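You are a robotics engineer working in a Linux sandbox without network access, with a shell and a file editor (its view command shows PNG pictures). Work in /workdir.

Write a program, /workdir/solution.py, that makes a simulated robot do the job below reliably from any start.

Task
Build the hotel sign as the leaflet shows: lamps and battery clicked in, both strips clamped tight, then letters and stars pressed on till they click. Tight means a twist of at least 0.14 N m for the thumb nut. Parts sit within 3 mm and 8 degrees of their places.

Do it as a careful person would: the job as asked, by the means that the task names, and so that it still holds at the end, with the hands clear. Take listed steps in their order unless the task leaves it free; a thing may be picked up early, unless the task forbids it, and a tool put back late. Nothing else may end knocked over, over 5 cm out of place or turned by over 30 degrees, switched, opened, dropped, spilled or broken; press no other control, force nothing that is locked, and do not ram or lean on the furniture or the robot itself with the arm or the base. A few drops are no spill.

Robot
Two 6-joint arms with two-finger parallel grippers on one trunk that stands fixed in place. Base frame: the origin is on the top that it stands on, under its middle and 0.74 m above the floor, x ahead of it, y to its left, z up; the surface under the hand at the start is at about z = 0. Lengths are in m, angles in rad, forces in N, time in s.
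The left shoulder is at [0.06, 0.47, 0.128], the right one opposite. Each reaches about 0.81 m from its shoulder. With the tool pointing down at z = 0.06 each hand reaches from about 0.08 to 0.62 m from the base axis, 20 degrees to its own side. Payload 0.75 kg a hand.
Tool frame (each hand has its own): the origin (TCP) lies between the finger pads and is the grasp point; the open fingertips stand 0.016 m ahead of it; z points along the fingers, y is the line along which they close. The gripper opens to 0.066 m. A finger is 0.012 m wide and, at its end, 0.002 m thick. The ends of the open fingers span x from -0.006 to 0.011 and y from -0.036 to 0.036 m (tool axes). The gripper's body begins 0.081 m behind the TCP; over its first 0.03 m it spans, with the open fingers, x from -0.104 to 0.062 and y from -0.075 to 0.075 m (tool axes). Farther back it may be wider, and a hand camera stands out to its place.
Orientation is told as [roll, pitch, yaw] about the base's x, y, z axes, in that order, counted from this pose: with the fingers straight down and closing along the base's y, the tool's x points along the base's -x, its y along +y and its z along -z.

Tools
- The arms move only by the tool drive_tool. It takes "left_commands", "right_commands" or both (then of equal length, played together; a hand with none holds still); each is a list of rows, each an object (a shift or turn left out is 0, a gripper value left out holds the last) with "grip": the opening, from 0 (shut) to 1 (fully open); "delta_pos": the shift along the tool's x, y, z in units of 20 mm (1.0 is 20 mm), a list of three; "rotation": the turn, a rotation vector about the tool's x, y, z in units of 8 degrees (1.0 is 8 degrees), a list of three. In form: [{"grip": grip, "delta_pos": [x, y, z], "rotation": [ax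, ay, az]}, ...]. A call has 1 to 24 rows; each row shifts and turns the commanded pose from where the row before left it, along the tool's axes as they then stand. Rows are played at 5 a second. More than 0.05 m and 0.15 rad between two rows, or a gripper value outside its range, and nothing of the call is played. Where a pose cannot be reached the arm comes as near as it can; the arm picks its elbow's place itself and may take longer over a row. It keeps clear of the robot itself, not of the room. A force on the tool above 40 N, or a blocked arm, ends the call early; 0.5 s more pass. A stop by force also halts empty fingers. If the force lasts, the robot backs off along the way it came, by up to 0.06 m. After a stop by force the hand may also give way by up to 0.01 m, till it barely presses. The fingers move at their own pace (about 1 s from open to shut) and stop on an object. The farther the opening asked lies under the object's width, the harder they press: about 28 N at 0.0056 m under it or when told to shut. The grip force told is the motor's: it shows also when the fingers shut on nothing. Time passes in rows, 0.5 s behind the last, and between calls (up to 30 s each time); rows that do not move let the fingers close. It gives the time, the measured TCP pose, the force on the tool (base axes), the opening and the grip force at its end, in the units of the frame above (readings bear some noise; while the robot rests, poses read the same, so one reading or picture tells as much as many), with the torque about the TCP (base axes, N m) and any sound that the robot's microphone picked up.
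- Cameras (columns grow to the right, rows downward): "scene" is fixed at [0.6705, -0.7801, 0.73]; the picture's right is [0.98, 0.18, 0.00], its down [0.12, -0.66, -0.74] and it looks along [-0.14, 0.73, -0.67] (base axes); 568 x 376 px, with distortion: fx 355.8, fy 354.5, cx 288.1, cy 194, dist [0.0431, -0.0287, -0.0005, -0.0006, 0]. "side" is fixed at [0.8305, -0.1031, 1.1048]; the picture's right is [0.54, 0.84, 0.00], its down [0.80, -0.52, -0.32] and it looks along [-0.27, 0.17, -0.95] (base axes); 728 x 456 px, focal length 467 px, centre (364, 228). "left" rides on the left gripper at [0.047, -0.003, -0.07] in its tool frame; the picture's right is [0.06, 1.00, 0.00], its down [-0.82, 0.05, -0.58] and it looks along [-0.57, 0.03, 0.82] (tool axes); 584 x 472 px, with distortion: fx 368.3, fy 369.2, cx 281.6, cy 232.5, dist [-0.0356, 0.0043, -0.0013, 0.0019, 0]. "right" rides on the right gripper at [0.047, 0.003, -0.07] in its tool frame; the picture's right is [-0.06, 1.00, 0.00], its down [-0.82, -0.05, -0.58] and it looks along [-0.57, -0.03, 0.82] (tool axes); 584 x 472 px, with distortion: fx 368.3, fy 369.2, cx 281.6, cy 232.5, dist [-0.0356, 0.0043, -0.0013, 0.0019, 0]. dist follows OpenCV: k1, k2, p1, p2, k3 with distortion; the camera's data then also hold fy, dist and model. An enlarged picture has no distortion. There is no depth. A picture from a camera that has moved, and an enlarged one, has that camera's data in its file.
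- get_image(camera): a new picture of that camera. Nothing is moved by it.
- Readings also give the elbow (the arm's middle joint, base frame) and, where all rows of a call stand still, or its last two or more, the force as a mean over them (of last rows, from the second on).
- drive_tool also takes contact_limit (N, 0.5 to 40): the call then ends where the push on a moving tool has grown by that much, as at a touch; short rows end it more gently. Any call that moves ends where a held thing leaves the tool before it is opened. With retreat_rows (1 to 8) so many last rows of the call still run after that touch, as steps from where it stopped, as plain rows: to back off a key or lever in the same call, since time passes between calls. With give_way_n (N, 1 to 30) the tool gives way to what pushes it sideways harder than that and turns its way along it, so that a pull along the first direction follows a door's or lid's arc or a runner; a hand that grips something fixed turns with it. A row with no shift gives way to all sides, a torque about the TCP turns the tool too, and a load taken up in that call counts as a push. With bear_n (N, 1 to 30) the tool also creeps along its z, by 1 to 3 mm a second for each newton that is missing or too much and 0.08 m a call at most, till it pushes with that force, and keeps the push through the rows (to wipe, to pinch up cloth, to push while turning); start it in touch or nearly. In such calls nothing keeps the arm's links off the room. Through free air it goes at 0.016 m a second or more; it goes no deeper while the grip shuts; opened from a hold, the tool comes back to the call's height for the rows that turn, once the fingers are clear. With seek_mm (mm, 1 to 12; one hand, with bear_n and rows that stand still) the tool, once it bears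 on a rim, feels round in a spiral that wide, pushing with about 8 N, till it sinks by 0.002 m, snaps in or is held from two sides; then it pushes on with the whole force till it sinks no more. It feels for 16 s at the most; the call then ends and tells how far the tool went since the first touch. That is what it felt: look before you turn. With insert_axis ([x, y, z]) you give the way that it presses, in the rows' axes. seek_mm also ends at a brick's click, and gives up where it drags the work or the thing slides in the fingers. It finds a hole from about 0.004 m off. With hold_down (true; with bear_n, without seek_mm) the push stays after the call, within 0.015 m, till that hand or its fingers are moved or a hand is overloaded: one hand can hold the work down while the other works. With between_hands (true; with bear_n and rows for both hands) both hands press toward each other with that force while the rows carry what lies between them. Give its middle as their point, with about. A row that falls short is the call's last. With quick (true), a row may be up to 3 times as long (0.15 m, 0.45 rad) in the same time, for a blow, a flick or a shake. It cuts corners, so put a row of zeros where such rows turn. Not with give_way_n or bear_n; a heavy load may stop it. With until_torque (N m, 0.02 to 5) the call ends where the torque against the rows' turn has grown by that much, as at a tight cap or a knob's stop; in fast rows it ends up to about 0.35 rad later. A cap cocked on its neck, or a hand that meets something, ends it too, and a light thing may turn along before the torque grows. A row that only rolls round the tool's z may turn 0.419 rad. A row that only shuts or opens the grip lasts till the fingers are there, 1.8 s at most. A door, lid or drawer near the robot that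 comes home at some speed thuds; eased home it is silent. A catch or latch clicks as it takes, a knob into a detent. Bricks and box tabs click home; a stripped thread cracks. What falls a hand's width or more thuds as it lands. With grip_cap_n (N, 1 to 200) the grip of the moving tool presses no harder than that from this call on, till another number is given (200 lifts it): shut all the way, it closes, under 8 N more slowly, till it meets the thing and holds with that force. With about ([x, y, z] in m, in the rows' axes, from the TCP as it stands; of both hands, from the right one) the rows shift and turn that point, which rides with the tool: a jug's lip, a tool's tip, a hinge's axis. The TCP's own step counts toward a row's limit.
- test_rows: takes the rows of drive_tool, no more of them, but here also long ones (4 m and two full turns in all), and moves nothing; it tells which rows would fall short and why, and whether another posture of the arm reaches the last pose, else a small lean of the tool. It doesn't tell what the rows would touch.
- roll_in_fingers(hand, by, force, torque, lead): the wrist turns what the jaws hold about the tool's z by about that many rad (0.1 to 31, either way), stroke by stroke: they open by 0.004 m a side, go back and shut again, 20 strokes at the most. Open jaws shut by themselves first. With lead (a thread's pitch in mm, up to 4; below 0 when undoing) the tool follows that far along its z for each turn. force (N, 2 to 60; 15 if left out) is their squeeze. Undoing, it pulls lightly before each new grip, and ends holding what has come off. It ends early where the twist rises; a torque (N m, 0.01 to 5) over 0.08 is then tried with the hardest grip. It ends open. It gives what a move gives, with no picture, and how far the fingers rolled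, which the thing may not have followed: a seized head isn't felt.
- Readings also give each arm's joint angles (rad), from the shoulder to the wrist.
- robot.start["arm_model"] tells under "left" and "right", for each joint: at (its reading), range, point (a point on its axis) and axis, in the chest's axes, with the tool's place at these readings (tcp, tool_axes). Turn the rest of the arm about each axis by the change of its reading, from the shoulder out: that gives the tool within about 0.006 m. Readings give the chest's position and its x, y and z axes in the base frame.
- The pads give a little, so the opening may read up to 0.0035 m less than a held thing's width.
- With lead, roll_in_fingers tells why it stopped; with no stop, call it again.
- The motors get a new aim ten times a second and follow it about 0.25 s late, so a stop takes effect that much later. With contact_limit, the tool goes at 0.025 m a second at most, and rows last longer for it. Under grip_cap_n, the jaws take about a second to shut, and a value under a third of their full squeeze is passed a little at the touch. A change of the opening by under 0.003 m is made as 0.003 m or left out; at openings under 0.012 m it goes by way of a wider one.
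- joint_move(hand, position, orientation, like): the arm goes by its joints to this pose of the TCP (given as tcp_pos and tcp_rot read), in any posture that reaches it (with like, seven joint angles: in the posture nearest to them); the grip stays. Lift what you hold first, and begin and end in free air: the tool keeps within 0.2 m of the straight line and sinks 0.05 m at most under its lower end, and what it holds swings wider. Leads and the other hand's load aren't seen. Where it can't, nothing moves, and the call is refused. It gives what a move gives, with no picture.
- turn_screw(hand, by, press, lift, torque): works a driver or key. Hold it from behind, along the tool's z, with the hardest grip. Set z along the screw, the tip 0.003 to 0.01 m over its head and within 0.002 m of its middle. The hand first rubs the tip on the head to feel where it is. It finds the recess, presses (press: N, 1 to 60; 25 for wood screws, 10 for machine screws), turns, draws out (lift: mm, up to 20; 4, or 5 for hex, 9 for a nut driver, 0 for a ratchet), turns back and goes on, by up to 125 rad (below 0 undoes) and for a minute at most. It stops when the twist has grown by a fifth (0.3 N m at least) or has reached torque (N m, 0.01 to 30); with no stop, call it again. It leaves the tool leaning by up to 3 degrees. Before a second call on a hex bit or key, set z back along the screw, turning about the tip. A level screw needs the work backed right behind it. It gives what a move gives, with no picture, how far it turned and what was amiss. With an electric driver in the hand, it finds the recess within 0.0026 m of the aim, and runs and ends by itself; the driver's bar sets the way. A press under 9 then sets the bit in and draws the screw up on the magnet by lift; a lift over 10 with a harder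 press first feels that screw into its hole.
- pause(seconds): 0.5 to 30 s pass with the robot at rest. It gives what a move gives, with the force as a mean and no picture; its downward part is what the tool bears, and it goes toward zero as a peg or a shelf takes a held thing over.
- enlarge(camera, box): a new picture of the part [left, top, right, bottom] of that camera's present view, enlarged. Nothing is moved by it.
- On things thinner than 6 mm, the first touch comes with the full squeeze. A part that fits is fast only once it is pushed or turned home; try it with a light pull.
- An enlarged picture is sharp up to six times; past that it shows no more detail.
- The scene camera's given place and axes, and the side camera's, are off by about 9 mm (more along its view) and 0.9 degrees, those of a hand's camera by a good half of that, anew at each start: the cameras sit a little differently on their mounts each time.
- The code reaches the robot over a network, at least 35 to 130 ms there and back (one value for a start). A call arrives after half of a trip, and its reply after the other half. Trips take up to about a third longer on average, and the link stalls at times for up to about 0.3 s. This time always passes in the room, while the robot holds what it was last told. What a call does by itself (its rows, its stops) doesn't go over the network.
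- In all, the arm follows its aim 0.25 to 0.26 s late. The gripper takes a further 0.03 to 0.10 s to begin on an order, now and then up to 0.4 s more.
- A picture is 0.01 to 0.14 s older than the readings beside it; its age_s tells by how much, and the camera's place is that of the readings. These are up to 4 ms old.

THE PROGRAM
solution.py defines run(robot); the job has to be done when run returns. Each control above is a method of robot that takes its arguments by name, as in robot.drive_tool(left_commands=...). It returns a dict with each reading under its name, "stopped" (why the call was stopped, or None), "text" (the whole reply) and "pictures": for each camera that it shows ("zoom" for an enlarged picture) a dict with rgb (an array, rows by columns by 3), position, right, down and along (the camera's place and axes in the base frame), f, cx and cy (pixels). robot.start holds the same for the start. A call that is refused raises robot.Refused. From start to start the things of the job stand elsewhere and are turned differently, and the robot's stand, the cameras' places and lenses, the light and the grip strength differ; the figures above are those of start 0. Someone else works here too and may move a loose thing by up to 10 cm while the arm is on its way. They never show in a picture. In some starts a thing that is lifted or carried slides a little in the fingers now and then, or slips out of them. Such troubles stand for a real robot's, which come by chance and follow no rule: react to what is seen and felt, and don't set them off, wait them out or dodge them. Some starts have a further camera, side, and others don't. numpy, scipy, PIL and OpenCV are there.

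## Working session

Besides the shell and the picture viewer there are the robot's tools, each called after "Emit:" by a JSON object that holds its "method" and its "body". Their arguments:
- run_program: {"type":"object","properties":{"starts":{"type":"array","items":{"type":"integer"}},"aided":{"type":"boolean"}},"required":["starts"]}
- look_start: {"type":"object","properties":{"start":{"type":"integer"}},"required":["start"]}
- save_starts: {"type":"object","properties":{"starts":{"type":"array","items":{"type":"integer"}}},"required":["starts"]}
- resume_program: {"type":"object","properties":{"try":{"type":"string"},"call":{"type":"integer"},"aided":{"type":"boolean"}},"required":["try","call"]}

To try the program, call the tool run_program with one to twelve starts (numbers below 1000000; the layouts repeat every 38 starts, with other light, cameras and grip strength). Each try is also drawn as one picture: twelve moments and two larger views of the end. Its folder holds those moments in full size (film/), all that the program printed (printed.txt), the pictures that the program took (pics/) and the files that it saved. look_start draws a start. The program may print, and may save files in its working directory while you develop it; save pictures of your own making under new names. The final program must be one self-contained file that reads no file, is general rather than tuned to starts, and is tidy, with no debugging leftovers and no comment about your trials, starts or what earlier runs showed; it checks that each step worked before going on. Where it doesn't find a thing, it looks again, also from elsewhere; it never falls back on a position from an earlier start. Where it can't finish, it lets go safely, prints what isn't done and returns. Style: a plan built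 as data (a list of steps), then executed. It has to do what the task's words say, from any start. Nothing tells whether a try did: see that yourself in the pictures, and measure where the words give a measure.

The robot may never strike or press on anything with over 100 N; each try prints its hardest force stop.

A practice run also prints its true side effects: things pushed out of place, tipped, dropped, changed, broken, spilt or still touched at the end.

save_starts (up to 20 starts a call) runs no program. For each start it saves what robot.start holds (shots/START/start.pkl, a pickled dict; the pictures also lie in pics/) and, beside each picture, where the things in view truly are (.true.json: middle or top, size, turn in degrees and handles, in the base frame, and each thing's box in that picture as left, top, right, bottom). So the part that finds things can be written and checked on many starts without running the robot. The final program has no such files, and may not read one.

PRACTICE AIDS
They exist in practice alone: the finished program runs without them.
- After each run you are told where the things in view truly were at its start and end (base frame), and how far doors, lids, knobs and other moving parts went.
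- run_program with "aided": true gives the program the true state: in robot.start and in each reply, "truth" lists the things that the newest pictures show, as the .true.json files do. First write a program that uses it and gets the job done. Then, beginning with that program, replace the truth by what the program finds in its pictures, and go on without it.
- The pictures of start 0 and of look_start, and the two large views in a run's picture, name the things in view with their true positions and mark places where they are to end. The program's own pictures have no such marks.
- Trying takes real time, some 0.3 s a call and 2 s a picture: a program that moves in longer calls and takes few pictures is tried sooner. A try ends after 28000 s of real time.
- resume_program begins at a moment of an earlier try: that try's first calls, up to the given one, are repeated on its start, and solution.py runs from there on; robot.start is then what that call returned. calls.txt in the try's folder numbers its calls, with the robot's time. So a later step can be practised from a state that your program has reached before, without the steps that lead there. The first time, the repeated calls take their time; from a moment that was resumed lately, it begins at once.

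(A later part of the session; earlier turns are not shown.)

```bash
cd /workdir && wc -l src/*.py && cat src/a_math.py src/b_shape.py src/c_view.py
```

```text
  117 src/a_math.py
  125 src/b_shape.py
  222 src/c_view.py
  138 src/d_models.py
  287 src/e_hand.py
  228 src/f_world.py
  184 src/g_scout.py
  269 src/h_plan.py
  377 src/i_build.py
   59 src/j_run.py
 2006 total
import math
from collections import namedtuple
from functools import partial

import numpy as np
import cv2
from scipy import ndimage
from scipy.spatial.transform import Rotation

cv2.setNumThreads(1)

MM = 0.001
DEG = math.pi / 180
TURN = 2 * math.pi
UP = np.array([0.0, 0.0, 1.0])
DOWN = np.diag([-1.0, 1.0, -1.0])


# ---------------------------------------------------------------- frames

def about(axis, angle):
    R, i, j = np.zeros(np.shape(angle) + (3, 3)), (axis + 1) % 3, (axis + 2) % 3
    c, s = np.cos(angle), np.sin(angle)
    R[..., axis, axis], R[..., i, i], R[..., j, j], R[..., j, i], R[..., i, j] = 1, c, c, s, -s
    return R


rx, ry, rz = (partial(about, axis) for axis in range(3))


def rexp(v):
    return cv2.Rodrigues(np.array(v, float))[0]


def rlog(R):
    return Rotation.from_matrix(R).as_rotvec()


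def stack(*parts):
    return np.stack(np.broadcast_arrays(*parts), -1)


def every(*values):
    """All combinations of these values, as one flat array for each."""
    return [a.ravel() for a in np.meshgrid(*values, indexing="ij")]


def frame(R=np.eye(3), p=(0, 0, 0)):
    T = np.zeros(np.broadcast_shapes(R.shape[:-2], np.shape(p)[:-1]) + (4, 4))
    T[..., :3, :3], T[..., :3, 3], T[..., 3, 3] = R, p, 1
    return T


def flat(x, y, z=0.0, yaw=0.0):
    return frame(rz(yaw), stack(x, y, z))


def inv(T):
    R = np.swapaxes(T[..., :3, :3], -1, -2)
    return frame(R, -(R @ T[..., :3, 3:])[..., 0])


def apply(T, P):
    if T.ndim == 2:
        return np.asarray(P, float) @ T[:3, :3].T + T[:3, 3]
    return np.asarray(P, float) @ np.swapaxes(T[..., :3, :3], -1, -2) + T[..., None, :3, 3]


def shifted(T, d):
    return frame(T[..., :3, :3], T[..., :3, 3] + d)


def nudge(d):
    return frame(rexp(d[3:]), d[:3])


def offset(A, B):
    """Shift and turn that lead from frame A to frame B, in A's axes."""
    D = inv(A) @ B
    return np.r_[D[:3, 3], rlog(D[:3, :3])]


def norm(v):
    return float(np.linalg.norm(v))


def unit(v):
    return v / np.maximum(np.linalg.norm(v, axis=-1, keepdims=True), 1e-12)


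def wrap(a, period=TURN):
    return (a + period / 2) % period - period / 2


def yaw_of(T):
    return math.atan2(T[1, 0] - T[0, 1], T[0, 0] + T[1, 1])


def tilt_of(T):
    return math.acos(np.clip(T[2, 2], -1, 1))


def spread(shift, turn):
    """Covariance of a pose from its shifts in mm and its turns in degrees."""
    return np.diag(np.r_[np.ones(3) * shift * MM, np.ones(3) * turn * DEG] ** 2)


def skew(v):
    return np.array([[0, -v[2], v[1]], [v[2], 0, -v[0]], [-v[1], v[0], 0]])


def carry(cov, T):
    """Covariance of a frame that is fixed at T in the frame whose covariance is cov."""
    Rt = T[:3, :3].T
    J = np.block([[Rt, -Rt @ skew(T[:3, 3])], [np.zeros((3, 3)), Rt]])
    return J @ cov @ J.T


# ---------------------------------------------------------------- shapes

# How the colour changes from outside an edge to inside it; ANY takes every change.
ANY = (0, 0, 0)
DARK = (-0.45, -0.45, -0.45)
LIGHT = (0.45, 0.45, 0.45)
RED = (0.8, -0.9, 0)
PINK = (0.6, -1.2, -0.6)
WHITE = (-0.15, 0.2, 0.9)
YELLOW = (0.5, 0.4, -1.1)
ORANGE = (0.4, -0.3, -0.8)
BLUE = (-0.8, -0.2, 0.8)


def box(x0, x1, y0, y1, radius=0.0):
    corners = np.array([(x1, y0), (x1, y1), (x0, y1), (x0, y0)], float)
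    if not radius:
        return corners
    inward = np.array([(-1, 1), (-1, -1), (1, -1), (1, 1)]) * radius
    angles = [np.linspace(k - 1, k, 4) * math.pi / 2 for k in range(4)]
    return np.vstack([c + i + radius * np.c_[np.cos(a), np.sin(a)]
                      for c, i, a in zip(corners, inward, angles)])


def ring(x, y, radius, n=12, inner=None, phase=math.pi / 2):
    a = phase + np.arange(n) * 2 * math.pi / n
    r = np.where(np.arange(n) % 2, inner or radius, radius)
    return np.c_[x + r * np.cos(a), y + r * np.sin(a)]


def disc(radius):
    return cv2.getStructuringElement(cv2.MORPH_ELLIPSE, (2 * radius + 1,) * 2)


class Shape:
    """The edges of a thing made of upright prisms and flat prints. It is drawn in mm,
    with outlines running counter-clockwise and holes clockwise."""

    CELL = 0.5 * MM

    def __init__(self, step=1.5):
        self.step, self.rows, self.solids = step, [], []

    def edge(self, a, b, face, other, colour, crease=0.0, printed=False, weight=1.0, step=None):
        a, b = np.array(a, float), np.array(b, float)
        length = norm(b - a)
        n = max(1, round(length / (step or self.step)))
        for t in (np.arange(n) + 0.5) / n:
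            self.rows.append(np.r_[(a + t * (b - a)) * MM, (b - a) / length, face, other, colour,
                                   crease, printed, weight])

    @staticmethod
    def sides(outline):
        for a, b in zip(outline, np.roll(outline, -1, 0)):
            yield a, b, unit(np.array([b[1] - a[1], a[0] - b[0], 0.0]))

    def mark(self, outline, z, colour, weight=1.0, step=None):
        for a, b, out in self.sides(np.array(outline, float)):
            self.edge((*a, z), (*b, z), UP, out, colour, printed=True, weight=weight, step=step)
        return self

    def prism(self, outline, z0, z1, colour, crease=0.5, foot=1.0, weight=1.0, step=None):
        outline = np.array(outline, float)
        sides = list(self.sides(outline))
        for (a, b, out), (_, c, nxt) in zip(sides, sides[1:] + sides[:1]):
            self.edge((*a, z1), (*b, z1), UP, out, colour, crease, weight=weight, step=step)
            if foot:
                self.edge((*a, z0), (*b, z0), -UP, out, colour, weight=weight * foot, step=step)
            if np.cross(out, nxt)[2] > 0:
                sharp = 0.6 * crease * (out @ nxt < 0.5)
                self.edge((*b, z0), (*b, z1), out, nxt, colour, sharp, weight=weight, step=step)
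        return self.solid(outline, z0 if self.is_hole(outline) else z1)

    @staticmethod
    def is_hole(outline):
        return cv2.contourArea(outline.astype(np.float32), oriented=True) < 0

    def solid(self, outline, z):
        self.solids.append((np.array(outline, float) * MM, z * MM))
        return self

    def add(self, other, T):
        R = T[:3, :3]
        for r in other.rows:
            self.rows.append(np.r_[apply(T, r[:3]), (r[3:12].reshape(3, 3) @ R.T).ravel(), r[12:]])
        self.solids += [(o @ R[:2, :2].T + T[:2, 3], z + T[2, 3]) for o, z in other.solids]
        return self

    def done(self):
        r = np.array(self.rows)
        self.point, self.along, self.face, self.other, self.colour = np.split(r[:, :15], 5, 1)
        self.crease, self.printed, self.weight = r[:, 15], r[:, 16] > 0, r[:, 17]
        corners = np.vstack([o for o, _ in self.solids])
        self.low, self.high = corners.min(0), corners.max(0)
        self.top = max(z for _, z in self.solids)
        self.corner = self.low - 2 * self.CELL
        size = np.ceil((self.high - self.corner) / self.CELL).astype(int) + 3
        self.height = np.full(size[::-1], -1.0, np.float32)
        for outline, z in self.solids:
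            cells = np.round((outline - self.corner) / self.CELL * 16).astype(np.int32)
            filled = cv2.fillPoly(self.height.copy(), [cells], float(z), shift=4)
            self.height = filled if self.is_hole(outline) else np.maximum(self.height, filled)
        self.height = cv2.erode(self.height, np.ones((3, 3)))
        return self

    def height_at(self, P):
        ij = np.round((P[..., :2] - self.corner) / self.CELL).astype(int)
        ij = np.clip(ij, 0, np.array(self.height.shape[::-1]) - 1)
        return self.height[ij[..., 1], ij[..., 0]]

    def seen_from(self, eye):
        """Indices, expected colour changes and weights of the edge points that an eye sees."""
        ray = unit(eye - self.point)
        a, b = (ray * self.face).sum(1), (ray * self.other).sum(1)
        outline = ((a > 0) != (b > 0)) | self.printed
        weight = self.weight * np.where(outline, 1.0, self.crease * (a > 0.08) * (b > 0.08))
        weight[self.printed & (a < 0.1)] = 0
        index = np.flatnonzero(weight > 0)
        ray, start = ray[index], self.point[index] + 0.2 * MM * (self.face + self.other)[index]
        length = np.clip((self.top - start[:, 2]) / np.maximum(ray[:, 2], 0.2), 0, None)
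        path = start[:, None] + ray[:, None] * (length[:, None] * np.linspace(0.03, 1, 24) ** 1.3)[..., None]
        index = index[(self.height_at(path) < path[..., 2] + 0.3 * MM).all(1) | (ray[:, 2] < 0)]
        return index, self.colour[index] * outline[index, None], weight[index]


# ---------------------------------------------------------------- pictures

class Fit:
    """A pose found in a picture, its covariance, the share of the thing's edges that were in
    view, and the share of these that were found (support). Evidence also grows with their number."""

    def __init__(self, pose, cov, support=0.0, share=0.0, edges=0.0):
        self.pose, self.cov, self.support, self.share = pose, cov, support, share
        self.evidence = edges * (support - 0.35)


class View:
    """A picture without distortion, its camera's frame, and a mask of what may be used."""

    def __init__(self, picture, camera=None):
        rgb = np.ascontiguousarray(picture["rgb"])
        self.f = np.array([picture["f"], picture.get("fy", picture["f"])])
        self.c = np.array([picture["cx"], picture["cy"]])
        self.size = np.array(rgb.shape[1::-1])
        self.free = np.ones(rgb.shape[:2], np.uint8)
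        if np.any(picture.get("dist", 0)):
            K = np.array([[self.f[0], 0, self.c[0]], [0, self.f[1], self.c[1]], [0, 0, 1]])
            maps = cv2.initUndistortRectifyMap(K, np.array(picture["dist"], float), None, K,
                                               tuple(self.size), cv2.CV_32FC1)
            rgb = cv2.remap(rgb, *maps, cv2.INTER_CUBIC, borderMode=cv2.BORDER_REPLICATE)
            self.free = cv2.remap(self.free, *maps, cv2.INTER_NEAREST)
        self.free = cv2.erode(self.free, np.ones((5, 5)), borderValue=0)
        self.rgb = cv2.GaussianBlur(rgb.astype(np.float32), (0, 0), 0.7)
        self.camera, self.plans = self.told(picture) if camera is None else camera, {}

    @staticmethod
    def told(picture):
        u, _, v = np.linalg.svd(np.c_[picture["right"], picture["down"], picture["along"]])
        return frame(u @ v, picture["position"])

    def pixels(self, P, T=np.eye(4)):
        C = apply(inv(self.camera) @ T, P)
        return C[..., :2] / np.maximum(C[..., 2:], 0.004) * self.f + self.c

    def on_plane(self, uv, z):
        uv = np.asarray(uv, float)
        ray = np.concatenate([(uv - self.c) / self.f, np.ones(uv.shape[:-1] + (1,))], -1) @ self.camera[:3, :3].T
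        return self.camera[:3, 3] + ray * ((z - self.camera[2, 3]) / np.minimum(ray[..., 2:], -0.02))

    def sample(self, uv, image=None):
        image = self.rgb if image is None else image
        uv = np.asarray(uv, np.float32)
        out = cv2.remap(image, uv.reshape(len(uv), -1, 2), None, cv2.INTER_LINEAR, borderMode=cv2.BORDER_REPLICATE)
        return out.reshape(uv.shape[:-1] + image.shape[2:])

    def hide(self, hull):
        cv2.fillConvexPoly(self.free, np.round(hull).astype(np.int32), 0)
        cv2.polylines(self.free, [np.round(hull).astype(np.int32)], True, 0, 7)

    def usable(self, uv):
        ij = np.clip(np.round(uv).astype(int), 0, self.size - 1)
        return self.free[ij[..., 1], ij[..., 0]] > 0

    def edges(self, shape, T):
        """The edge points of a shape at pose T that show: place, pixel, inward normal,
        expected colour change, weight, and how a change of pose moves each along its normal."""
        M = inv(self.camera) @ T
        index, colour, weight = shape.seen_from(inv(M)[:3, 3])
        C = apply(M, shape.point[index])
        uv = self.pixels(shape.point[index], T)
        keep = (C[:, 2] > 0.02) & self.usable(uv)
        index, colour, weight, C, uv = index[keep], colour[keep], weight[keep], C[keep], uv[keep]
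        P = shape.point[index]
        plane = unit(np.cross(C, shape.along[index] @ M[:3, :3].T))
        outward = np.where(shape.printed[index, None], 0, shape.face[index]) + shape.other[index]
        plane *= -np.sign((plane * (outward @ M[:3, :3].T)).sum(1, keepdims=True) + 1e-12)
        normal = unit(plane[:, :2] / self.f)
        slope = normal * self.f
        pull = np.c_[slope, -(slope * C[:, :2]).sum(1) / C[:, 2]] / C[:, 2:] @ M[:3, :3]
        return P, uv, normal, colour, weight, np.c_[pull, np.cross(P, pull)]

    def response(self, uv, normal, colour, reach):
        """Strength of the expected edge at whole pixels up to reach along each normal."""
        steps = np.arange(-reach - 1, reach + 2)[None, :, None] * normal[:, None] + uv[:, None]
        aside = normal[:, None, ::-1] * [1, -1]
        profile = sum(self.sample(steps + k * aside) for k in (-1.2, 0, 1.2)) / 3
        change = (profile[:, 2:] - profile[:, :-2]) / 2
        signed = (change * colour[:, None]).sum(2)
        strength = np.where(colour.any(1)[:, None], signed, 0.75 * np.linalg.norm(change, axis=2))
        return np.maximum(strength, 0) * self.usable(steps[:, 1:-1])

    def match(self, uv, normal, colour, reach):
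        """Distance along each normal to the likeliest edge, and how clear that edge is (0 to 1)."""
        r = self.response(uv, normal, colour, math.ceil(reach) + 1)
        left, mid, right = r[:, :-2], r[:, 1:-1], r[:, 2:]
        where = np.arange(mid.shape[1]) - mid.shape[1] // 2
        where = where + np.clip(0.5 * (right - left) / np.maximum(2 * mid - left - right, 1e-6), -0.5, 0.5)
        merit = (mid >= left) * (mid >= right) * np.sqrt(mid) * np.exp(-0.9 * (where / reach) ** 2)
        best = (np.arange(len(r)), merit.argmax(1))
        return where[best], np.clip((mid[best] - 1.5) / 6, 0, 1) * (merit[best] > 0)

    def fit(self, shape, T, cov, reaches=(6, 4, 3, 2, 2), mean=None):
        """Refine the pose T of a shape by its edges; mean and cov tell what is known beforehand."""
        mean = T if mean is None else mean
        prior = np.linalg.inv(cov)
        for reach in reaches:
            _, uv, normal, colour, weight, J = self.edges(shape, T)
            if len(uv) < 12:
                return Fit(T, cov)
            gap, clear = self.match(uv, normal, colour, reach)
            away, d = offset(mean, T), np.zeros(6)
            for width in np.geomspace(reach, max(0.3 * reach, 0.6), 4):
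                w = weight * clear / (1 + ((gap - J @ d) / width) ** 2) ** 2
                info = J.T @ (J * w[:, None]) + prior
                d = np.linalg.solve(info, J.T @ (w * gap) - prior @ away)
            T = T @ nudge(d)
            found = clear * np.exp(-0.5 * ((gap - J @ d) / 1.0) ** 2)
        whole = shape.seen_from(apply(inv(T), self.camera[:3, 3]))[2].sum()
        edges = weight.sum()
        return Fit(T, np.linalg.inv(info), weight @ found / edges, edges / max(whole, 1), edges)

    def slide(self, shape, T, cov, tries=3000, keep=1):
        """The poses among many drawn from cov whose edges agree best with the picture."""
        _, uv, normal, colour, weight, J = self.edges(shape, T)
        if len(uv) < 12:
            return [T]
        pick = np.linspace(0, len(uv) - 1, min(len(uv), 400)).astype(int)
        uv, normal, colour, weight, J = uv[pick], normal[pick], colour[pick], weight[pick], J[pick]
        root = np.linalg.cholesky(cov)
        moves = (J @ root).astype(np.float32)
        scale = float(np.median(np.linalg.norm(moves, axis=1)))
        reach = int(np.clip(3.5 * scale, 6, 70))
        table = np.minimum(self.response(uv, normal, colour, reach), 14) * weight[:, None]
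        table = np.pad(table, ((0, 0), (1, 1))).astype(np.float32)
        rows, chance = np.arange(len(uv)) * table.shape[1], np.random.default_rng(1)
        pool, size = np.zeros((1, 6), np.float32), 1.2
        while True:
            blur = max(0.8, 0.22 * size * scale)
            soft = cv2.GaussianBlur(table, (2 * int(3 * blur) + 1, 1), blur) * math.sqrt(blur)
            drawn = pool[chance.integers(len(pool), size=tries)] + size * chance.standard_normal((tries, 6), np.float32)
            drawn = np.vstack([pool, drawn])
            cells = np.clip(np.rint(drawn @ moves.T).astype(np.int32) + reach + 1, 0, 2 * reach + 2)
            score = soft.ravel()[cells + rows].mean(1) - 0.01 * (drawn ** 2).sum(1)
            order, chosen = np.argsort(-score)[:300], []
            for k in order:
                if all(np.abs(moves @ (drawn[k] - c)).max() > 2 * blur + 1 for c in chosen):
                    chosen.append(drawn[k])
                    if len(chosen) == 8:
                        break
            pool, size, tries = np.array(chosen), size * 0.4, 1500
            if blur <= 0.8:
                return [T @ nudge(root @ c) for c in pool[:keep]]

    def track(self, shape, T, cov, keep=3):
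        """The best fit of a shape that is known to lie within cov of the pose T."""
        prior = np.linalg.inv(cov)
        fits = [self.fit(shape, start, cov, (4, 3, 2, 2), T) for start in self.slide(shape, T, cov, keep=keep)]
        fits.append(self.fit(shape, T, cov))
        return max(fits, key=lambda f: f.support - 0.003 * offset(T, f.pose) @ prior @ offset(T, f.pose))


class Plan:
    """A picture as seen square onto a plane, for finding outlines that lie in or near that plane."""

    LEVELS, PAD = 5, 60

    def __init__(self, view, plane, area, cell):
        coarse = stack(*every(np.arange(area[0], area[1], 0.01), np.arange(area[2], area[3], 0.01)), 0.0)
        seen = coarse[view.usable(view.pixels(coarse, plane))]
        self.plane, self.cell, self.maps, self.empty = plane, cell, {}, len(seen) < 20
        if not self.empty:
            self.corner = seen.min(0) - (0.01, 0.01, 0)
            xs, ys = (np.arange(self.corner[k], seen[:, k].max() + 0.01, cell) for k in (0, 1))
            uv = view.pixels(stack(xs[None], ys[:, None], 0.0), plane)
            seen = view.usable(uv)
            size = np.median(np.linalg.norm(np.diff(uv, axis=0), axis=2)[seen[1:]])
            image = view.sample(uv, cv2.GaussianBlur(view.rgb, (0, 0), 0.35 * size))
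            inner = cv2.erode(seen.astype(np.float32), np.ones((3, 3)))[..., None]
            self.slopes = [cv2.Sobel(image, cv2.CV_32F, 1 - k, k, scale=0.125) * inner for k in (0, 1)]

    def strengths(self, colour):
        """How clear an edge is near each cell, for 24 directions of its inward normal."""
        if colour not in self.maps:
            self.maps[colour] = []
            if any(colour):
                gx, gy = (cv2.transform(g, np.float32([colour])) for g in self.slopes)
            else:
                xx, xy, yy = (0.56 * (self.slopes[i] * self.slopes[j]).sum(2) for i, j in ((0, 0), (0, 1), (1, 1)))
            for angle in np.arange(24) * TURN / 24:
                c, s = math.cos(angle), math.sin(angle)
                if any(colour):
                    across, along = c * gx + s * gy, np.abs(c * gy - s * gx)
                else:
                    square = c * c * xx + 2 * c * s * xy + s * s * yy
                    across, along = np.sqrt(np.abs(square)), np.sqrt(np.abs(xx + yy - square))
                clear = np.sqrt(np.clip((across - 1.2 * along - 2) / 20, 0, 1))
                clear = cv2.convertScaleAbs(clear + cv2.dilate(clear, np.ones((3, 3))), alpha=self.LEVELS / 2)
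                self.maps[colour].append(np.pad(clear, self.PAD))
        return self.maps[colour]

    def search(self, shape, height, yaws, count, points):
        """Scores and poses of the best places for a shape whose level at this height is the plane."""
        if self.empty:
            return []
        index = np.flatnonzero(shape.face[:, 2] > 0.9)
        total = np.cumsum(shape.weight[index])
        index = index[np.searchsorted(total, (np.arange(points) + 0.5) / points * total[-1])]
        size, whole = self.slopes[0].shape[:2], points * self.LEVELS
        self.maps = {colour: self.strengths(colour) for colour in set(map(tuple, shape.colour[index]))}
        maps = [self.maps[tuple(colour)] for colour in shape.colour[index]]
        middle = np.r_[(shape.point.min(0) + shape.point.max(0))[:2] / 2, 0]
        best, turned = np.zeros(size, np.min_scalar_type(whole)), np.zeros(size, np.float32)
        for yaw in yaws:
            cells = np.rint((shape.point[index] - middle) @ rz(yaw).T / self.cell).astype(int)
            inward = -shape.other[index] @ rz(yaw).T
            sectors = np.rint(np.arctan2(inward[:, 1], inward[:, 0]) / TURN * 24).astype(int) % 24
            score = np.zeros_like(best)
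            for (j, i, _), sector, strength in zip(cells.clip(-self.PAD, self.PAD) + self.PAD, sectors, maps):
                score += strength[sector][i:i + size[0], j:j + size[1]]
            turned[score > best] = yaw
            best = np.maximum(best, score)
        best = cv2.GaussianBlur(best.astype(np.float32), (3, 3), 0.4) / whole
        peaks = np.argwhere(best >= np.maximum(cv2.dilate(best, np.ones((9, 9))), 0.1))
        peaks = sorted(map(tuple, peaks), key=lambda k: -best[k])[:count]
        return [(best[i, j], self.plane @ flat(*(self.corner[:2] + np.array([j, i]) * self.cell), -height,
                                               float(turned[i, j])) @ frame(p=-middle)) for i, j in peaks]
```

```bash
cd /workdir && cat src/d_models.py src/e_hand.py
```

```text
# ---------------------------------------------------------------- the kit (mm; z = 0 is a thing's underside)

FLOOR, RIM, STRIP, BAR = 6.2, 22, 5, 8
ROW, END = 35, 131
LAMP_PLACES = ((-76, -ROW), (0, -ROW), (76, -ROW), (-30, ROW))
BATTERY_PLACE = (62, ROW)
LETTER_X = dict(zip("HOTEL", (-92, -46, 0, 46, 92)))
STAR_X = (-60, 0, 60)
OUTLINES = {
    "H": [(-17, -20), (-7, -20), (-7, -4.5), (7, -4.5), (7, -20), (17, -20),
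          (17, 20), (7, 20), (7, 4.5), (-7, 4.5), (-7, 20), (-17, 20)],
    "O": box(-17, 17, -20, 20, 6),
    "T": [(-5, -20), (5, -20), (5, 10), (17, 10), (17, 20), (-17, 20), (-17, 10), (-5, 10)],
    "E": [(-17, -20), (17, -20), (17, -11), (-7, -11), (-7, -4.5), (12, -4.5),
          (12, 4.5), (-7, 4.5), (-7, 11), (17, 11), (17, 20), (-17, 20)],
    "L": [(-17, -20), (17, -20), (17, -10), (-7, -10), (-7, 20), (-17, 20)],
}
O_HOLE = box(-7, 7, -11, 11)[::-1]


def case_shape():
    s = Shape(3).prism(box(-142, 142, -61, 61), 6, RIM, DARK, crease=0.2, foot=0.5, weight=0.4)
    for side in (-1, 1):
        channel = box(-121, 121, ROW * side - 22, ROW * side + 22)
        s.prism(channel[::-1], FLOOR, RIM, DARK, crease=0.3, foot=0).mark(channel, FLOOR, LIGHT)
        for y in (ROW * side - 6, ROW * side + 6):
            s.mark(box(-118, 118, y - 1.5, y + 1.5), FLOOR, ORANGE)
    for (x, y), half in [(p, 12) for p in LAMP_PLACES] + [(BATTERY_PLACE, 19)]:
        for k in (-half, half):
            s.prism(ring(x + k, y, 2.5, 10), FLOOR, FLOOR + 6, DARK, crease=0, step=1)
    for x0, x1 in ((-25.7, -23.2), (-17.2, -14.8), (-7.9, -5.6)):
        s.mark(box(x0, x1, -4.8, 4.8), RIM, LIGHT, step=1.5)
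    s.mark([(20.2, -4.8), (22.5, -4.8), (26, 4.8), (16.8, 4.8)], RIM, LIGHT, step=1.5)
    for x in (-END, END):
        s.prism(ring(x, 0, 2.9, 10), RIM, 46.5, LIGHT, step=1.5)
        for y in (-ROW, ROW):
            s.prism(ring(x, y, 2.5, 10), RIM, 35, ANY, weight=0.5, step=1.5)
    return s


def letter_shape(letter):
    s = Shape(1.2).prism(OUTLINES[letter], 0, 14, RED)
    return s.prism(O_HOLE, 0, 14, RED) if letter == "O" else s


def lamp_shape():
    s = Shape(1.2).prism(box(-21, 21, -9, 9, 3), 0, 12, WHITE)
    for x in (-13, 0, 13):
        s.mark(ring(x, 0, 4, 16), 12.3, YELLOW)
    return s


def battery_shape():
    s = Shape(1.2).prism(box(-28, 28, -14, 14, 3), 0, 15, (-0.55, 0, 0.85))
    for k in (-1, 1):
        s.edge((8.2 * k, -14, 15), (8.2 * k, 14, 15), UP, (-k, 0, 0), BLUE, printed=True)
    return s


def bar_shape():
    s = Shape(1.5).prism(box(-10, 10, -58, 58), 0, BAR, WHITE)
    for y in (-ROW, 0, ROW):
        s.mark(ring(0, y, 3.5, 16), BAR, DARK)
    return s


def strip_shape(colour, hole):
    s = Shape(2).prism(box(-141, 141, -25, 25), 0, STRIP, colour)
    for x in (-END, END):
        s.mark(ring(x, 0, 3.4, 16), STRIP, hole)
    return s


def letter_strip_shape():
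    s = strip_shape(WHITE, DARK).mark(O_HOLE + (LETTER_X["O"], 0), STRIP, PINK, step=1.5)
    for letter, x in LETTER_X.items():
        outline = box(-17, 17, -20, 20) if letter == "O" else np.array(OUTLINES[letter])
        s.mark(outline + (x, 0), STRIP, PINK, step=1.5)
    return s


def star_strip_shape():
    s = strip_shape(BLUE, ANY)
    for x in STAR_X:
        s.mark(ring(x, 0, 19.8, 10, 9.8), STRIP, (0.8, 0.5, -0.3), step=1.2)
    return s


def board_shape(rails=()):
    s = Shape(5).prism(box(-150, 150, -125, 125), 0, 6, (0.8, 0.1, -0.9), crease=0, foot=0.3)
    for x, y in rails:
        s.solid(box(x - 5, x + 5, -120, y), 16)
    return s


def leaflet_shape():
    """The card in its own plane: its rim and its two large pictures of the sign."""
    s, middle, scale = Shape(3).solid(box(0, 1, 0, 1), 0), np.array([101.4, 46.4]), 0.568
    s.mark(box(-210, 210, 0, 297), 0, LIGHT, step=6).mark(box(33, 168.7, 40.4, 78.8), 0, DARK)
    s.mark([(-161, 62), (-47, 41.7), (-35.5, 62.5), (-153, 82.2)], 0, DARK)
    s.edge((-174.4, 38.4, 0), (-44.5, 13.4, 0), UP, (-0.19, -0.98, 0), DARK, printed=True)
    for letter, x in LETTER_X.items():
        s.mark(middle + scale * (np.array(OUTLINES[letter]) + (x, -ROW)), 0, (0, -0.7, -0.7), weight=0.3)
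    for x in STAR_X:
        s.mark(middle + scale * ring(x, ROW, 20, 10, 10), 0, ORANGE, weight=0.3)
    return s


def finger_shape(opening):
    """The edges of the two fingers in the tool's frame; the opening is in mm."""
    s = Shape(1).solid(box(0, 1, 0, 1), -1000)
    for k in (-1, 1):
        front, back, heel, ridge = ((x, k * (opening / 2 + y), z) for x, y, z in FINGER)
        s.edge(front, back, -UP, (0, -k, 0), DARK, printed=True, step=0.7)
        s.edge(back, heel, -UP, (0, -k, 0), DARK, printed=True)
        s.edge(front, ridge, -UP, (1, 0, 0), DARK, printed=True)
    return s.done()


RAILED = ("letter strip", "star strip", "bar")
TRAY = board_shape(((-110, 120), (-25, 120), (100, 20))).done()
FINGER = ((9.2, 0, 15.5), (-1.1, 0, 15.5), (-15, 3.65, -25), (15.1, 14.1, -15))
TIP = np.array([4.0, 0, 15.5]) * MM
SHAPES = {
    "case": case_shape().done(),
    "leaflet": leaflet_shape().done(),
    "board": board_shape().done(),
    "lamp": lamp_shape().done(),
    "battery": battery_shape().done(),
    "letter strip": letter_strip_shape().done(),
    "star strip": star_strip_shape().done(),
    "bar": bar_shape().done(),
    "nut": Shape(1).prism(ring(0, 0, 10.9, 24), 0, 14, DARK).mark(ring(0, 0, 3.5, 16), 14, ANY).done(),
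    "star": Shape(1.2).prism(ring(0, 0, 19, 10, 9.5), 0, 12, ANY, crease=1).done(),
    **{letter: letter_shape(letter).done() for letter in OUTLINES},
}



# ---------------------------------------------------------------- arms

OPEN = 66 * MM
JOINTS = [0, 1, 3, 4, 5, 6]
LOW = np.array([-3.0, -1.0, 0.16, -3.0, 0.25, -3.0])
HIGH = np.array([3.0, 1.39, 2.5, 3.0, 2.17, 3.0])
STIFFNESS = np.array([80.0, 230, 400, 25, 100, 8])
GIVE = np.array([2, 5, 20, 4, 14, 4]) * 0.001
SLACK = np.array([[-2, -45, -10, -2, -4, -3], [2, -6, 2, 2, 4, 3]]) * 0.001


def tool_at(tip, yaw, lean=0.0):
    """The tool's frame with the fingertips at tip; a lean above 0 swings the camera overhead."""
    R = rz(yaw) @ DOWN @ ry(lean)
    return frame(R, np.asarray(tip, float) - R @ TIP)


def above(T, height):
    """The tool drawn back from T: straight up at first, then along its fingers."""
    return shifted(T, UP * height - max(height - 0.03, 0) * T[..., :3, 2] * (1, 1, 0))


def gripper_points():
    """Points on the shut gripper, the finger that each rides on, and the margin that it stands for."""
    rows = []
    for z in (15.5, 11, 6, 0, -7, -15, -25, -38, -52, -66):
        back = 15.5 - z
        for x in np.linspace(-1.1 - 0.34 * back, 9.2 + 0.2 * back, 3):
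            rows += [(x, k * (2.2 + 0.39 * back), z, k, (back > 12) + 2 * (back > 35)) for k in (-1, 1)]
    rows += [(x, 0, 15.5, k, 0) for x in (-1.1, 9.2) for k in (-1, 1)]
    rows += [(x, y, -81, 0, 4) for x in np.linspace(-104, 62, 8) for y in np.linspace(-75, 75, 7)]
    rows += [(x, y, -58, 0, 3) for x in (40, 52, 64) for y in (-22, -8, 8, 22)]
    rows = np.array(rows)
    return rows[:, :3] * MM, rows[:, 3:4], rows[:, 4].astype(int)


GRIPPER = gripper_points()


class Hand:
    """An arm. q is what its joints read, aim what they were told, and error what has to be
    added to q to give the tool's true pose; lag is how far they stay behind going down and up."""

    def __init__(self, robot, name):
        self.robot, self.name = robot, name
        model, picture = robot.start["arm_model"][name], robot.start["pictures"][name]
        point, chest = np.array(model["point"]), UP * robot.start["chest position"][2]
        self.shoulder = point[1] + chest
        self.links = norm(point[3] - point[1]), norm(point[5] - point[3]), norm(model["tcp"] - point[5])
        q = self.ik(frame(np.array(model["tool_axes"]).T, model["tcp"] + chest))
        self.zero = q - np.array(model["at"])[JOINTS] * self.signs(q, model)
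        self.sign = self.signs(q, model)
        self.heard = ""
        self.read(robot.start)
        self.aim, self.way, self.synced = self.q.copy(), np.zeros(6), False
        self.lag = SLACK.copy()
        self.error, self.side = np.zeros(6), np.sign(self.shoulder[1])
        self.load, self.hold, self.held, self.support, self.parked = None, None, 0.0, 0.0, False
        self.mount = self.find_mount(picture)

    def signs(self, q, model):
        axes = self.jacobian(q)[3:].T @ self.fk(q)[:3, :3].T
        return np.sign((axes * np.array(model["axis"])[JOINTS]).sum(1))

    def find_mount(self, picture):
        """The camera's true place on the gripper, from where the fingers show in its picture."""
        told = inv(self.tcp) @ View.told(picture)
        view = View(picture, told)
        view.rgb = 16 * np.sqrt(np.maximum(view.rgb, 0))
        fit = view.track(finger_shape(self.width / MM), np.eye(4), carry(spread(6, 0.35), inv(told)))
        return inv(fit.pose) @ told

    def read(self, reply):
        name = self.name
        self.reply = reply
        turn = Rotation.from_euler("xyz", reply[name + "_tcp_rot"]).as_matrix()
        self.tcp = frame(turn @ DOWN, reply[name + "_tcp_pos"])
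        self.q = self.zero + self.sign * np.array(reply[name + "_joint angles"])[JOINTS]
        self.width = reply[name + "_width"]
        self.force = np.array(reply.get(name + "_mean force", reply[name + "_force"]))
        self.heard += reply.get("heard", "")

    # kinematics

    def ik(self, T):
        a, b, c = self.links
        x, y, z = np.moveaxis(T[..., :3, 3] - c * T[..., :3, 2] - self.shoulder, -1, 0)
        waist, out = np.arctan2(y, x), np.hypot(x, y)
        elbow = np.arccos(np.clip((out ** 2 + z ** 2 - a * a - b * b) / (2 * a * b), -1, 1))
        shoulder = np.arctan2(out, z) - np.arctan2(b * np.sin(elbow), a + b * np.cos(elbow))
        M = ry(-shoulder - elbow) @ rz(-waist) @ T[..., :3, :3]
        return stack(waist, shoulder, elbow, np.arctan2(M[..., 1, 2], M[..., 0, 2]),
                     np.arccos(np.clip(M[..., 2, 2], -1, 1)), np.arctan2(M[..., 2, 1], -M[..., 2, 0]))

    def fk(self, q):
        a, b, c = self.links
        q = np.moveaxis(q, -1, 0)
        upper = rz(q[0]) @ ry(q[1])
        fore = upper @ ry(q[2])
        R = fore @ rz(q[3]) @ ry(q[4]) @ rz(q[5])
        return frame(R, self.shoulder + a * upper[..., 2] + b * fore[..., 2] + c * R[..., 2])

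    def spheres(self, q):
        """Middles and radii of spheres that enclose the arm's links."""
        upper = rz(q[..., 0]) @ ry(q[..., 1])
        elbow = self.shoulder + self.links[0] * upper[..., 2]
        knee = self.shoulder + 0.3 * (upper @ ry(-math.atan2(0.06, 0.3)))[..., 2]
        wrist = elbow + self.links[1] * (upper @ ry(q[..., 2]))[..., 2]
        tool = self.fk(q)
        chain = ((self.shoulder, knee, np.linspace(0.4, 1, 11), 0.022), (knee, elbow, (0.5, 1), 0.038),
                 (elbow, wrist, (0.08, 0.16), 0.036), (elbow, wrist, np.linspace(0.25, 1, 10), 0.03),
                 (wrist, tool[..., :3, 3], (0.15, 0.3, 0.45), 0.04))
        middles = [a + t * (b - a) for a, b, steps, _ in chain for t in steps]
        return np.stack(middles, -2), np.array([r for _, _, steps, r in chain for _ in steps])

    def jacobian(self, q):
        T = self.fk(q)
        return np.array([offset(T, moved) / 1e-5 for moved in self.fk(q + 1e-5 * np.eye(6))]).T

    def joints_for(self, T):
        return np.clip(self.ik(T) - self.error, LOW, HIGH)

    def strain(self, T):
        """How badly a pose suits the arm: 0 at ease, about 1 nearly stretched, infinite out of reach."""
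        exact = self.ik(T)
        q = exact - self.error
        room = np.minimum(np.minimum(q - LOW, HIGH - q).min(-1), exact[..., 2] - 0.15)
        cost = np.maximum(0.9 - exact[..., 2], 0) ** 2 * 3 + np.maximum(0.12 - room, 0) * 8
        return np.where(room > 0, cost, np.inf)

    @property
    def pose(self):
        return self.fk(self.q + self.error)

    @property
    def tip(self):
        return apply(self.pose, TIP)

    # moving

    def jump(self, q):
        """Go by the joints; this also sets anew what they were told."""
        T = self.fk(q)
        reading = np.zeros(7)
        reading[JOINTS] = (q - self.zero) * self.sign
        turn = Rotation.from_matrix(T[:3, :3] @ DOWN).as_euler("xyz")
        try:
            self.read(self.robot.joint_move(hand=self.name, position=T[:3, 3].tolist(),
                                            orientation=turn.tolist(), like=reading.tolist()))
        except self.robot.Refused:
            return self.play([q])
        self.aim, self.way, self.synced = q.copy(), np.sign(q - self.aim), not self.reply["stopped"]
        return self.reply

    def play(self, aims, grip=None, **options):
        """Send the joints through these aims, in as many rows as that takes."""
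        rows, last = [], self.aim
        for aim in aims:
            whole = offset(self.fk(last), self.fk(aim))
            rolls = np.array_equal(aim[:5], last[:5])
            turns = abs(aim[5] - last[5]) / 0.4 if rolls else norm(whole[3:]) / 0.13
            count = math.ceil(max(norm(whole[:3]) / 0.04, turns, 1))
            poses = [self.fk(q) for q in np.linspace(last, aim, count + 1)]
            for step in map(offset, poses, poses[1:]):
                step = (step / np.repeat([0.02, 8 * DEG], 3)).round(6).tolist()
                rows.append({"delta_pos": step[:3], "rotation": step[3:]})
                if grip is not None:
                    rows[-1]["grip"] = float(np.clip(grip / OPEN, 0, 1))
            self.way = np.where(np.abs(aim - last) > 0.0005, np.sign(aim - last), self.way)
            last = aim
        self.aim = np.array(last)
        for i in range(0, len(rows), 24):
            self.read(self.robot.drive_tool(**{self.name + "_commands": rows[i:i + 24]}, **options))
            if self.reply["stopped"]:
                self.aim, self.synced = self.q + self.lag.mean(0), False
                break
        return self.reply

    def glide(self, *poses, step=0.03, grip=None, **options):
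        """Move the tool along straight lines through these poses, making up for the joints' friction."""
        before, path = self.q, [self.q]
        for start, end in zip((self.pose,) + poses, poses):
            d = offset(start, end)
            count = math.ceil(max(norm(d[:3]) / step, norm(d[3:]) / 0.1) - 1e-6)
            path += [self.joints_for(start @ nudge(d * (i + 1) / count)) for i in range(count)]
        aims, lag = [], self.aim - self.q
        for a, b in zip(path, path[1:]):
            lag = np.where(np.abs(b - a) * len(path) < 0.001, lag, np.where(b > a, self.lag[1], self.lag[0]))
            aims.append(b + lag)
        reply = self.play(aims, grip, **options)
        moved = self.q[1] - before[1]
        if self.synced and not options and abs(moved) > 0.003 and moved * (path[-1] - path[-2])[1] > 0:
            way = int(moved > 0)
            self.lag[way, 1] += 0.5 * np.clip(self.aim[1] - self.q[1] - self.lag[way, 1], -0.008, 0.008)
        return reply

    def levers(self, point):
        """How each joint shifts a point that rides with the tool, and turns the tool (base axes)."""
        J, T = self.jacobian(self.q + self.error), self.pose
        turn = T[:3, :3] @ J[3:]
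        return np.vstack([T[:3, :3] @ J[:3] - skew(point - T[:3, 3]) @ turn, turn])

    def inch(self, point, shift, turn=0.0):
        """Shift a point that rides with the tool and turn the tool about the upright, by elbow and
        wrist alone: waist and shoulder stick too much for small steps, so they are left at rest."""
        step = np.r_[0, 0, np.linalg.solve(self.levers(point)[[0, 1, 2, 5], 2:], np.r_[shift, turn])]
        way = np.where(np.abs(step) > 0.001, np.sign(step), self.way)
        aim = self.aim + step + (way - self.way) * (SLACK[1] - SLACK[0]) * 0.4
        aim = np.clip(aim, self.q + step + SLACK[0] - GIVE, self.q + step + SLACK[1] + GIVE)
        aim[:2] = (self.q + self.lag.mean(0))[:2]
        return self.play([aim, aim])

    def bear(self, point, force):
        """Tell the joints what it takes to meet this force at a point that rides with the tool."""
        aim = self.q + self.lag.mean(0) - self.levers(point)[:3].T @ force / STIFFNESS
        count = math.ceil(norm(offset(self.fk(self.aim), self.fk(aim))[:3]) / 0.01)
        return self.play(list(np.linspace(self.aim, aim, count + 1)[1:]) + [aim] * 3)

    def roll(self, angle, **options):
        aim = np.r_[self.aim[:5], angle]
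        return self.play([aim] * 3, **options)

    def grip(self, opening, **options):
        return self.play([self.aim], opening, **options)

    def spread(self):
        if self.width < OPEN - 4 * MM:
            self.grip(OPEN)

    def look(self):
        picture = self.robot.get_image(camera=self.name)["pictures"][self.name]
        view = View(picture, self.pose @ self.mount)
        front, back, heel, ridge = np.array(FINGER) + (0, self.width / MM / 2, 0)
        outline = np.array([ridge + (ridge - front) * 0.6, front, back, heel + (heel - back) * 0.5])
        for k in (-1, 1):
            uv, side = view.pixels(outline * (MM, k * MM, MM), self.pose), view.c[0] + k * 2000
            cv2.fillPoly(view.free, [np.round(np.vstack([uv, (side, 2000), (side, uv[0, 1])])).astype(np.int32)], 0)
        view.free = cv2.erode(view.free, np.ones((5, 5)))
        return view


class Calibration:
    """Learns the errors of both arms' joints from their views of the case, which lies level."""

    def __init__(self, hands):
        self.state, self.doubt, self.known = np.zeros(15), np.zeros((15, 15)), False
        self.part = {hand: slice(6 * i, 6 * i + 6) for i, hand in enumerate(hands)}
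        self.last = {hand: hand.q for hand in hands}
        for hand, own in self.part.items():
            hand.error = self.state[own]
            J = hand.jacobian(hand.ik(tool_at((0.42, 0.55 * hand.shoulder[1], 0.05), 0)))[:3]
            self.doubt[own, own] = np.linalg.inv(np.eye(6) / (3 * DEG) ** 2 + J.T @ J / (6 * MM) ** 2)

    def learn(self, hand, view, fit, touched=True):
        """Take in one fit of the case, set the view's camera right and return the case's pose."""
        seen, own = inv(view.camera) @ fit.pose, self.part[hand]
        self.doubt[own, own] += np.eye(6) * (0.0008 + 0.004 * norm(hand.q - self.last[hand])) ** 2
        self.doubt[12:, 12:] += touched * np.diag([1.5 * MM, 1.5 * MM, 0.5 * DEG]) ** 2
        self.last[hand], noise = hand.q, 6 * fit.cov + spread(0.3, 0.15)

        def miss(x):
            return offset(hand.fk(hand.q + x[own]) @ hand.mount @ seen, flat(x[12], x[13], 0, x[14]))

        for fresh in (not self.known, True):
            start, doubt = self.state.copy(), self.doubt.copy()
            if fresh:
                start[12:], doubt[12:], doubt[:, 12:] = np.r_[fit.pose[:2, 3], yaw_of(fit.pose)], 0, 0
                doubt[12:, 12:] = np.diag([0.1, 0.1, 1.0]) ** 2
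            x = start
            for _ in range(3):
                r = miss(x)
                H = np.array([(miss(x + 1e-5 * e) - r) / 1e-5 for e in np.eye(15)]).T
                r = r + H @ (start - x)
                S = np.linalg.inv(H @ doubt @ H.T + noise)
                x = start - doubt @ H.T @ S @ r
            if r @ S @ r < 25:
                self.state[:], self.doubt, self.known = x, doubt - doubt @ H.T @ S @ H @ doubt, True
                break
        view.camera = hand.pose @ hand.mount
        return view.camera @ seen

    def unsure(self, hand, T):
        """Covariance of the pose T of a thing at rest as this hand's camera will find it."""
        J, own = hand.jacobian(hand.q + hand.error), self.part[hand]
        return carry(J @ self.doubt[own, own] @ J.T, inv(hand.pose) @ T)
```

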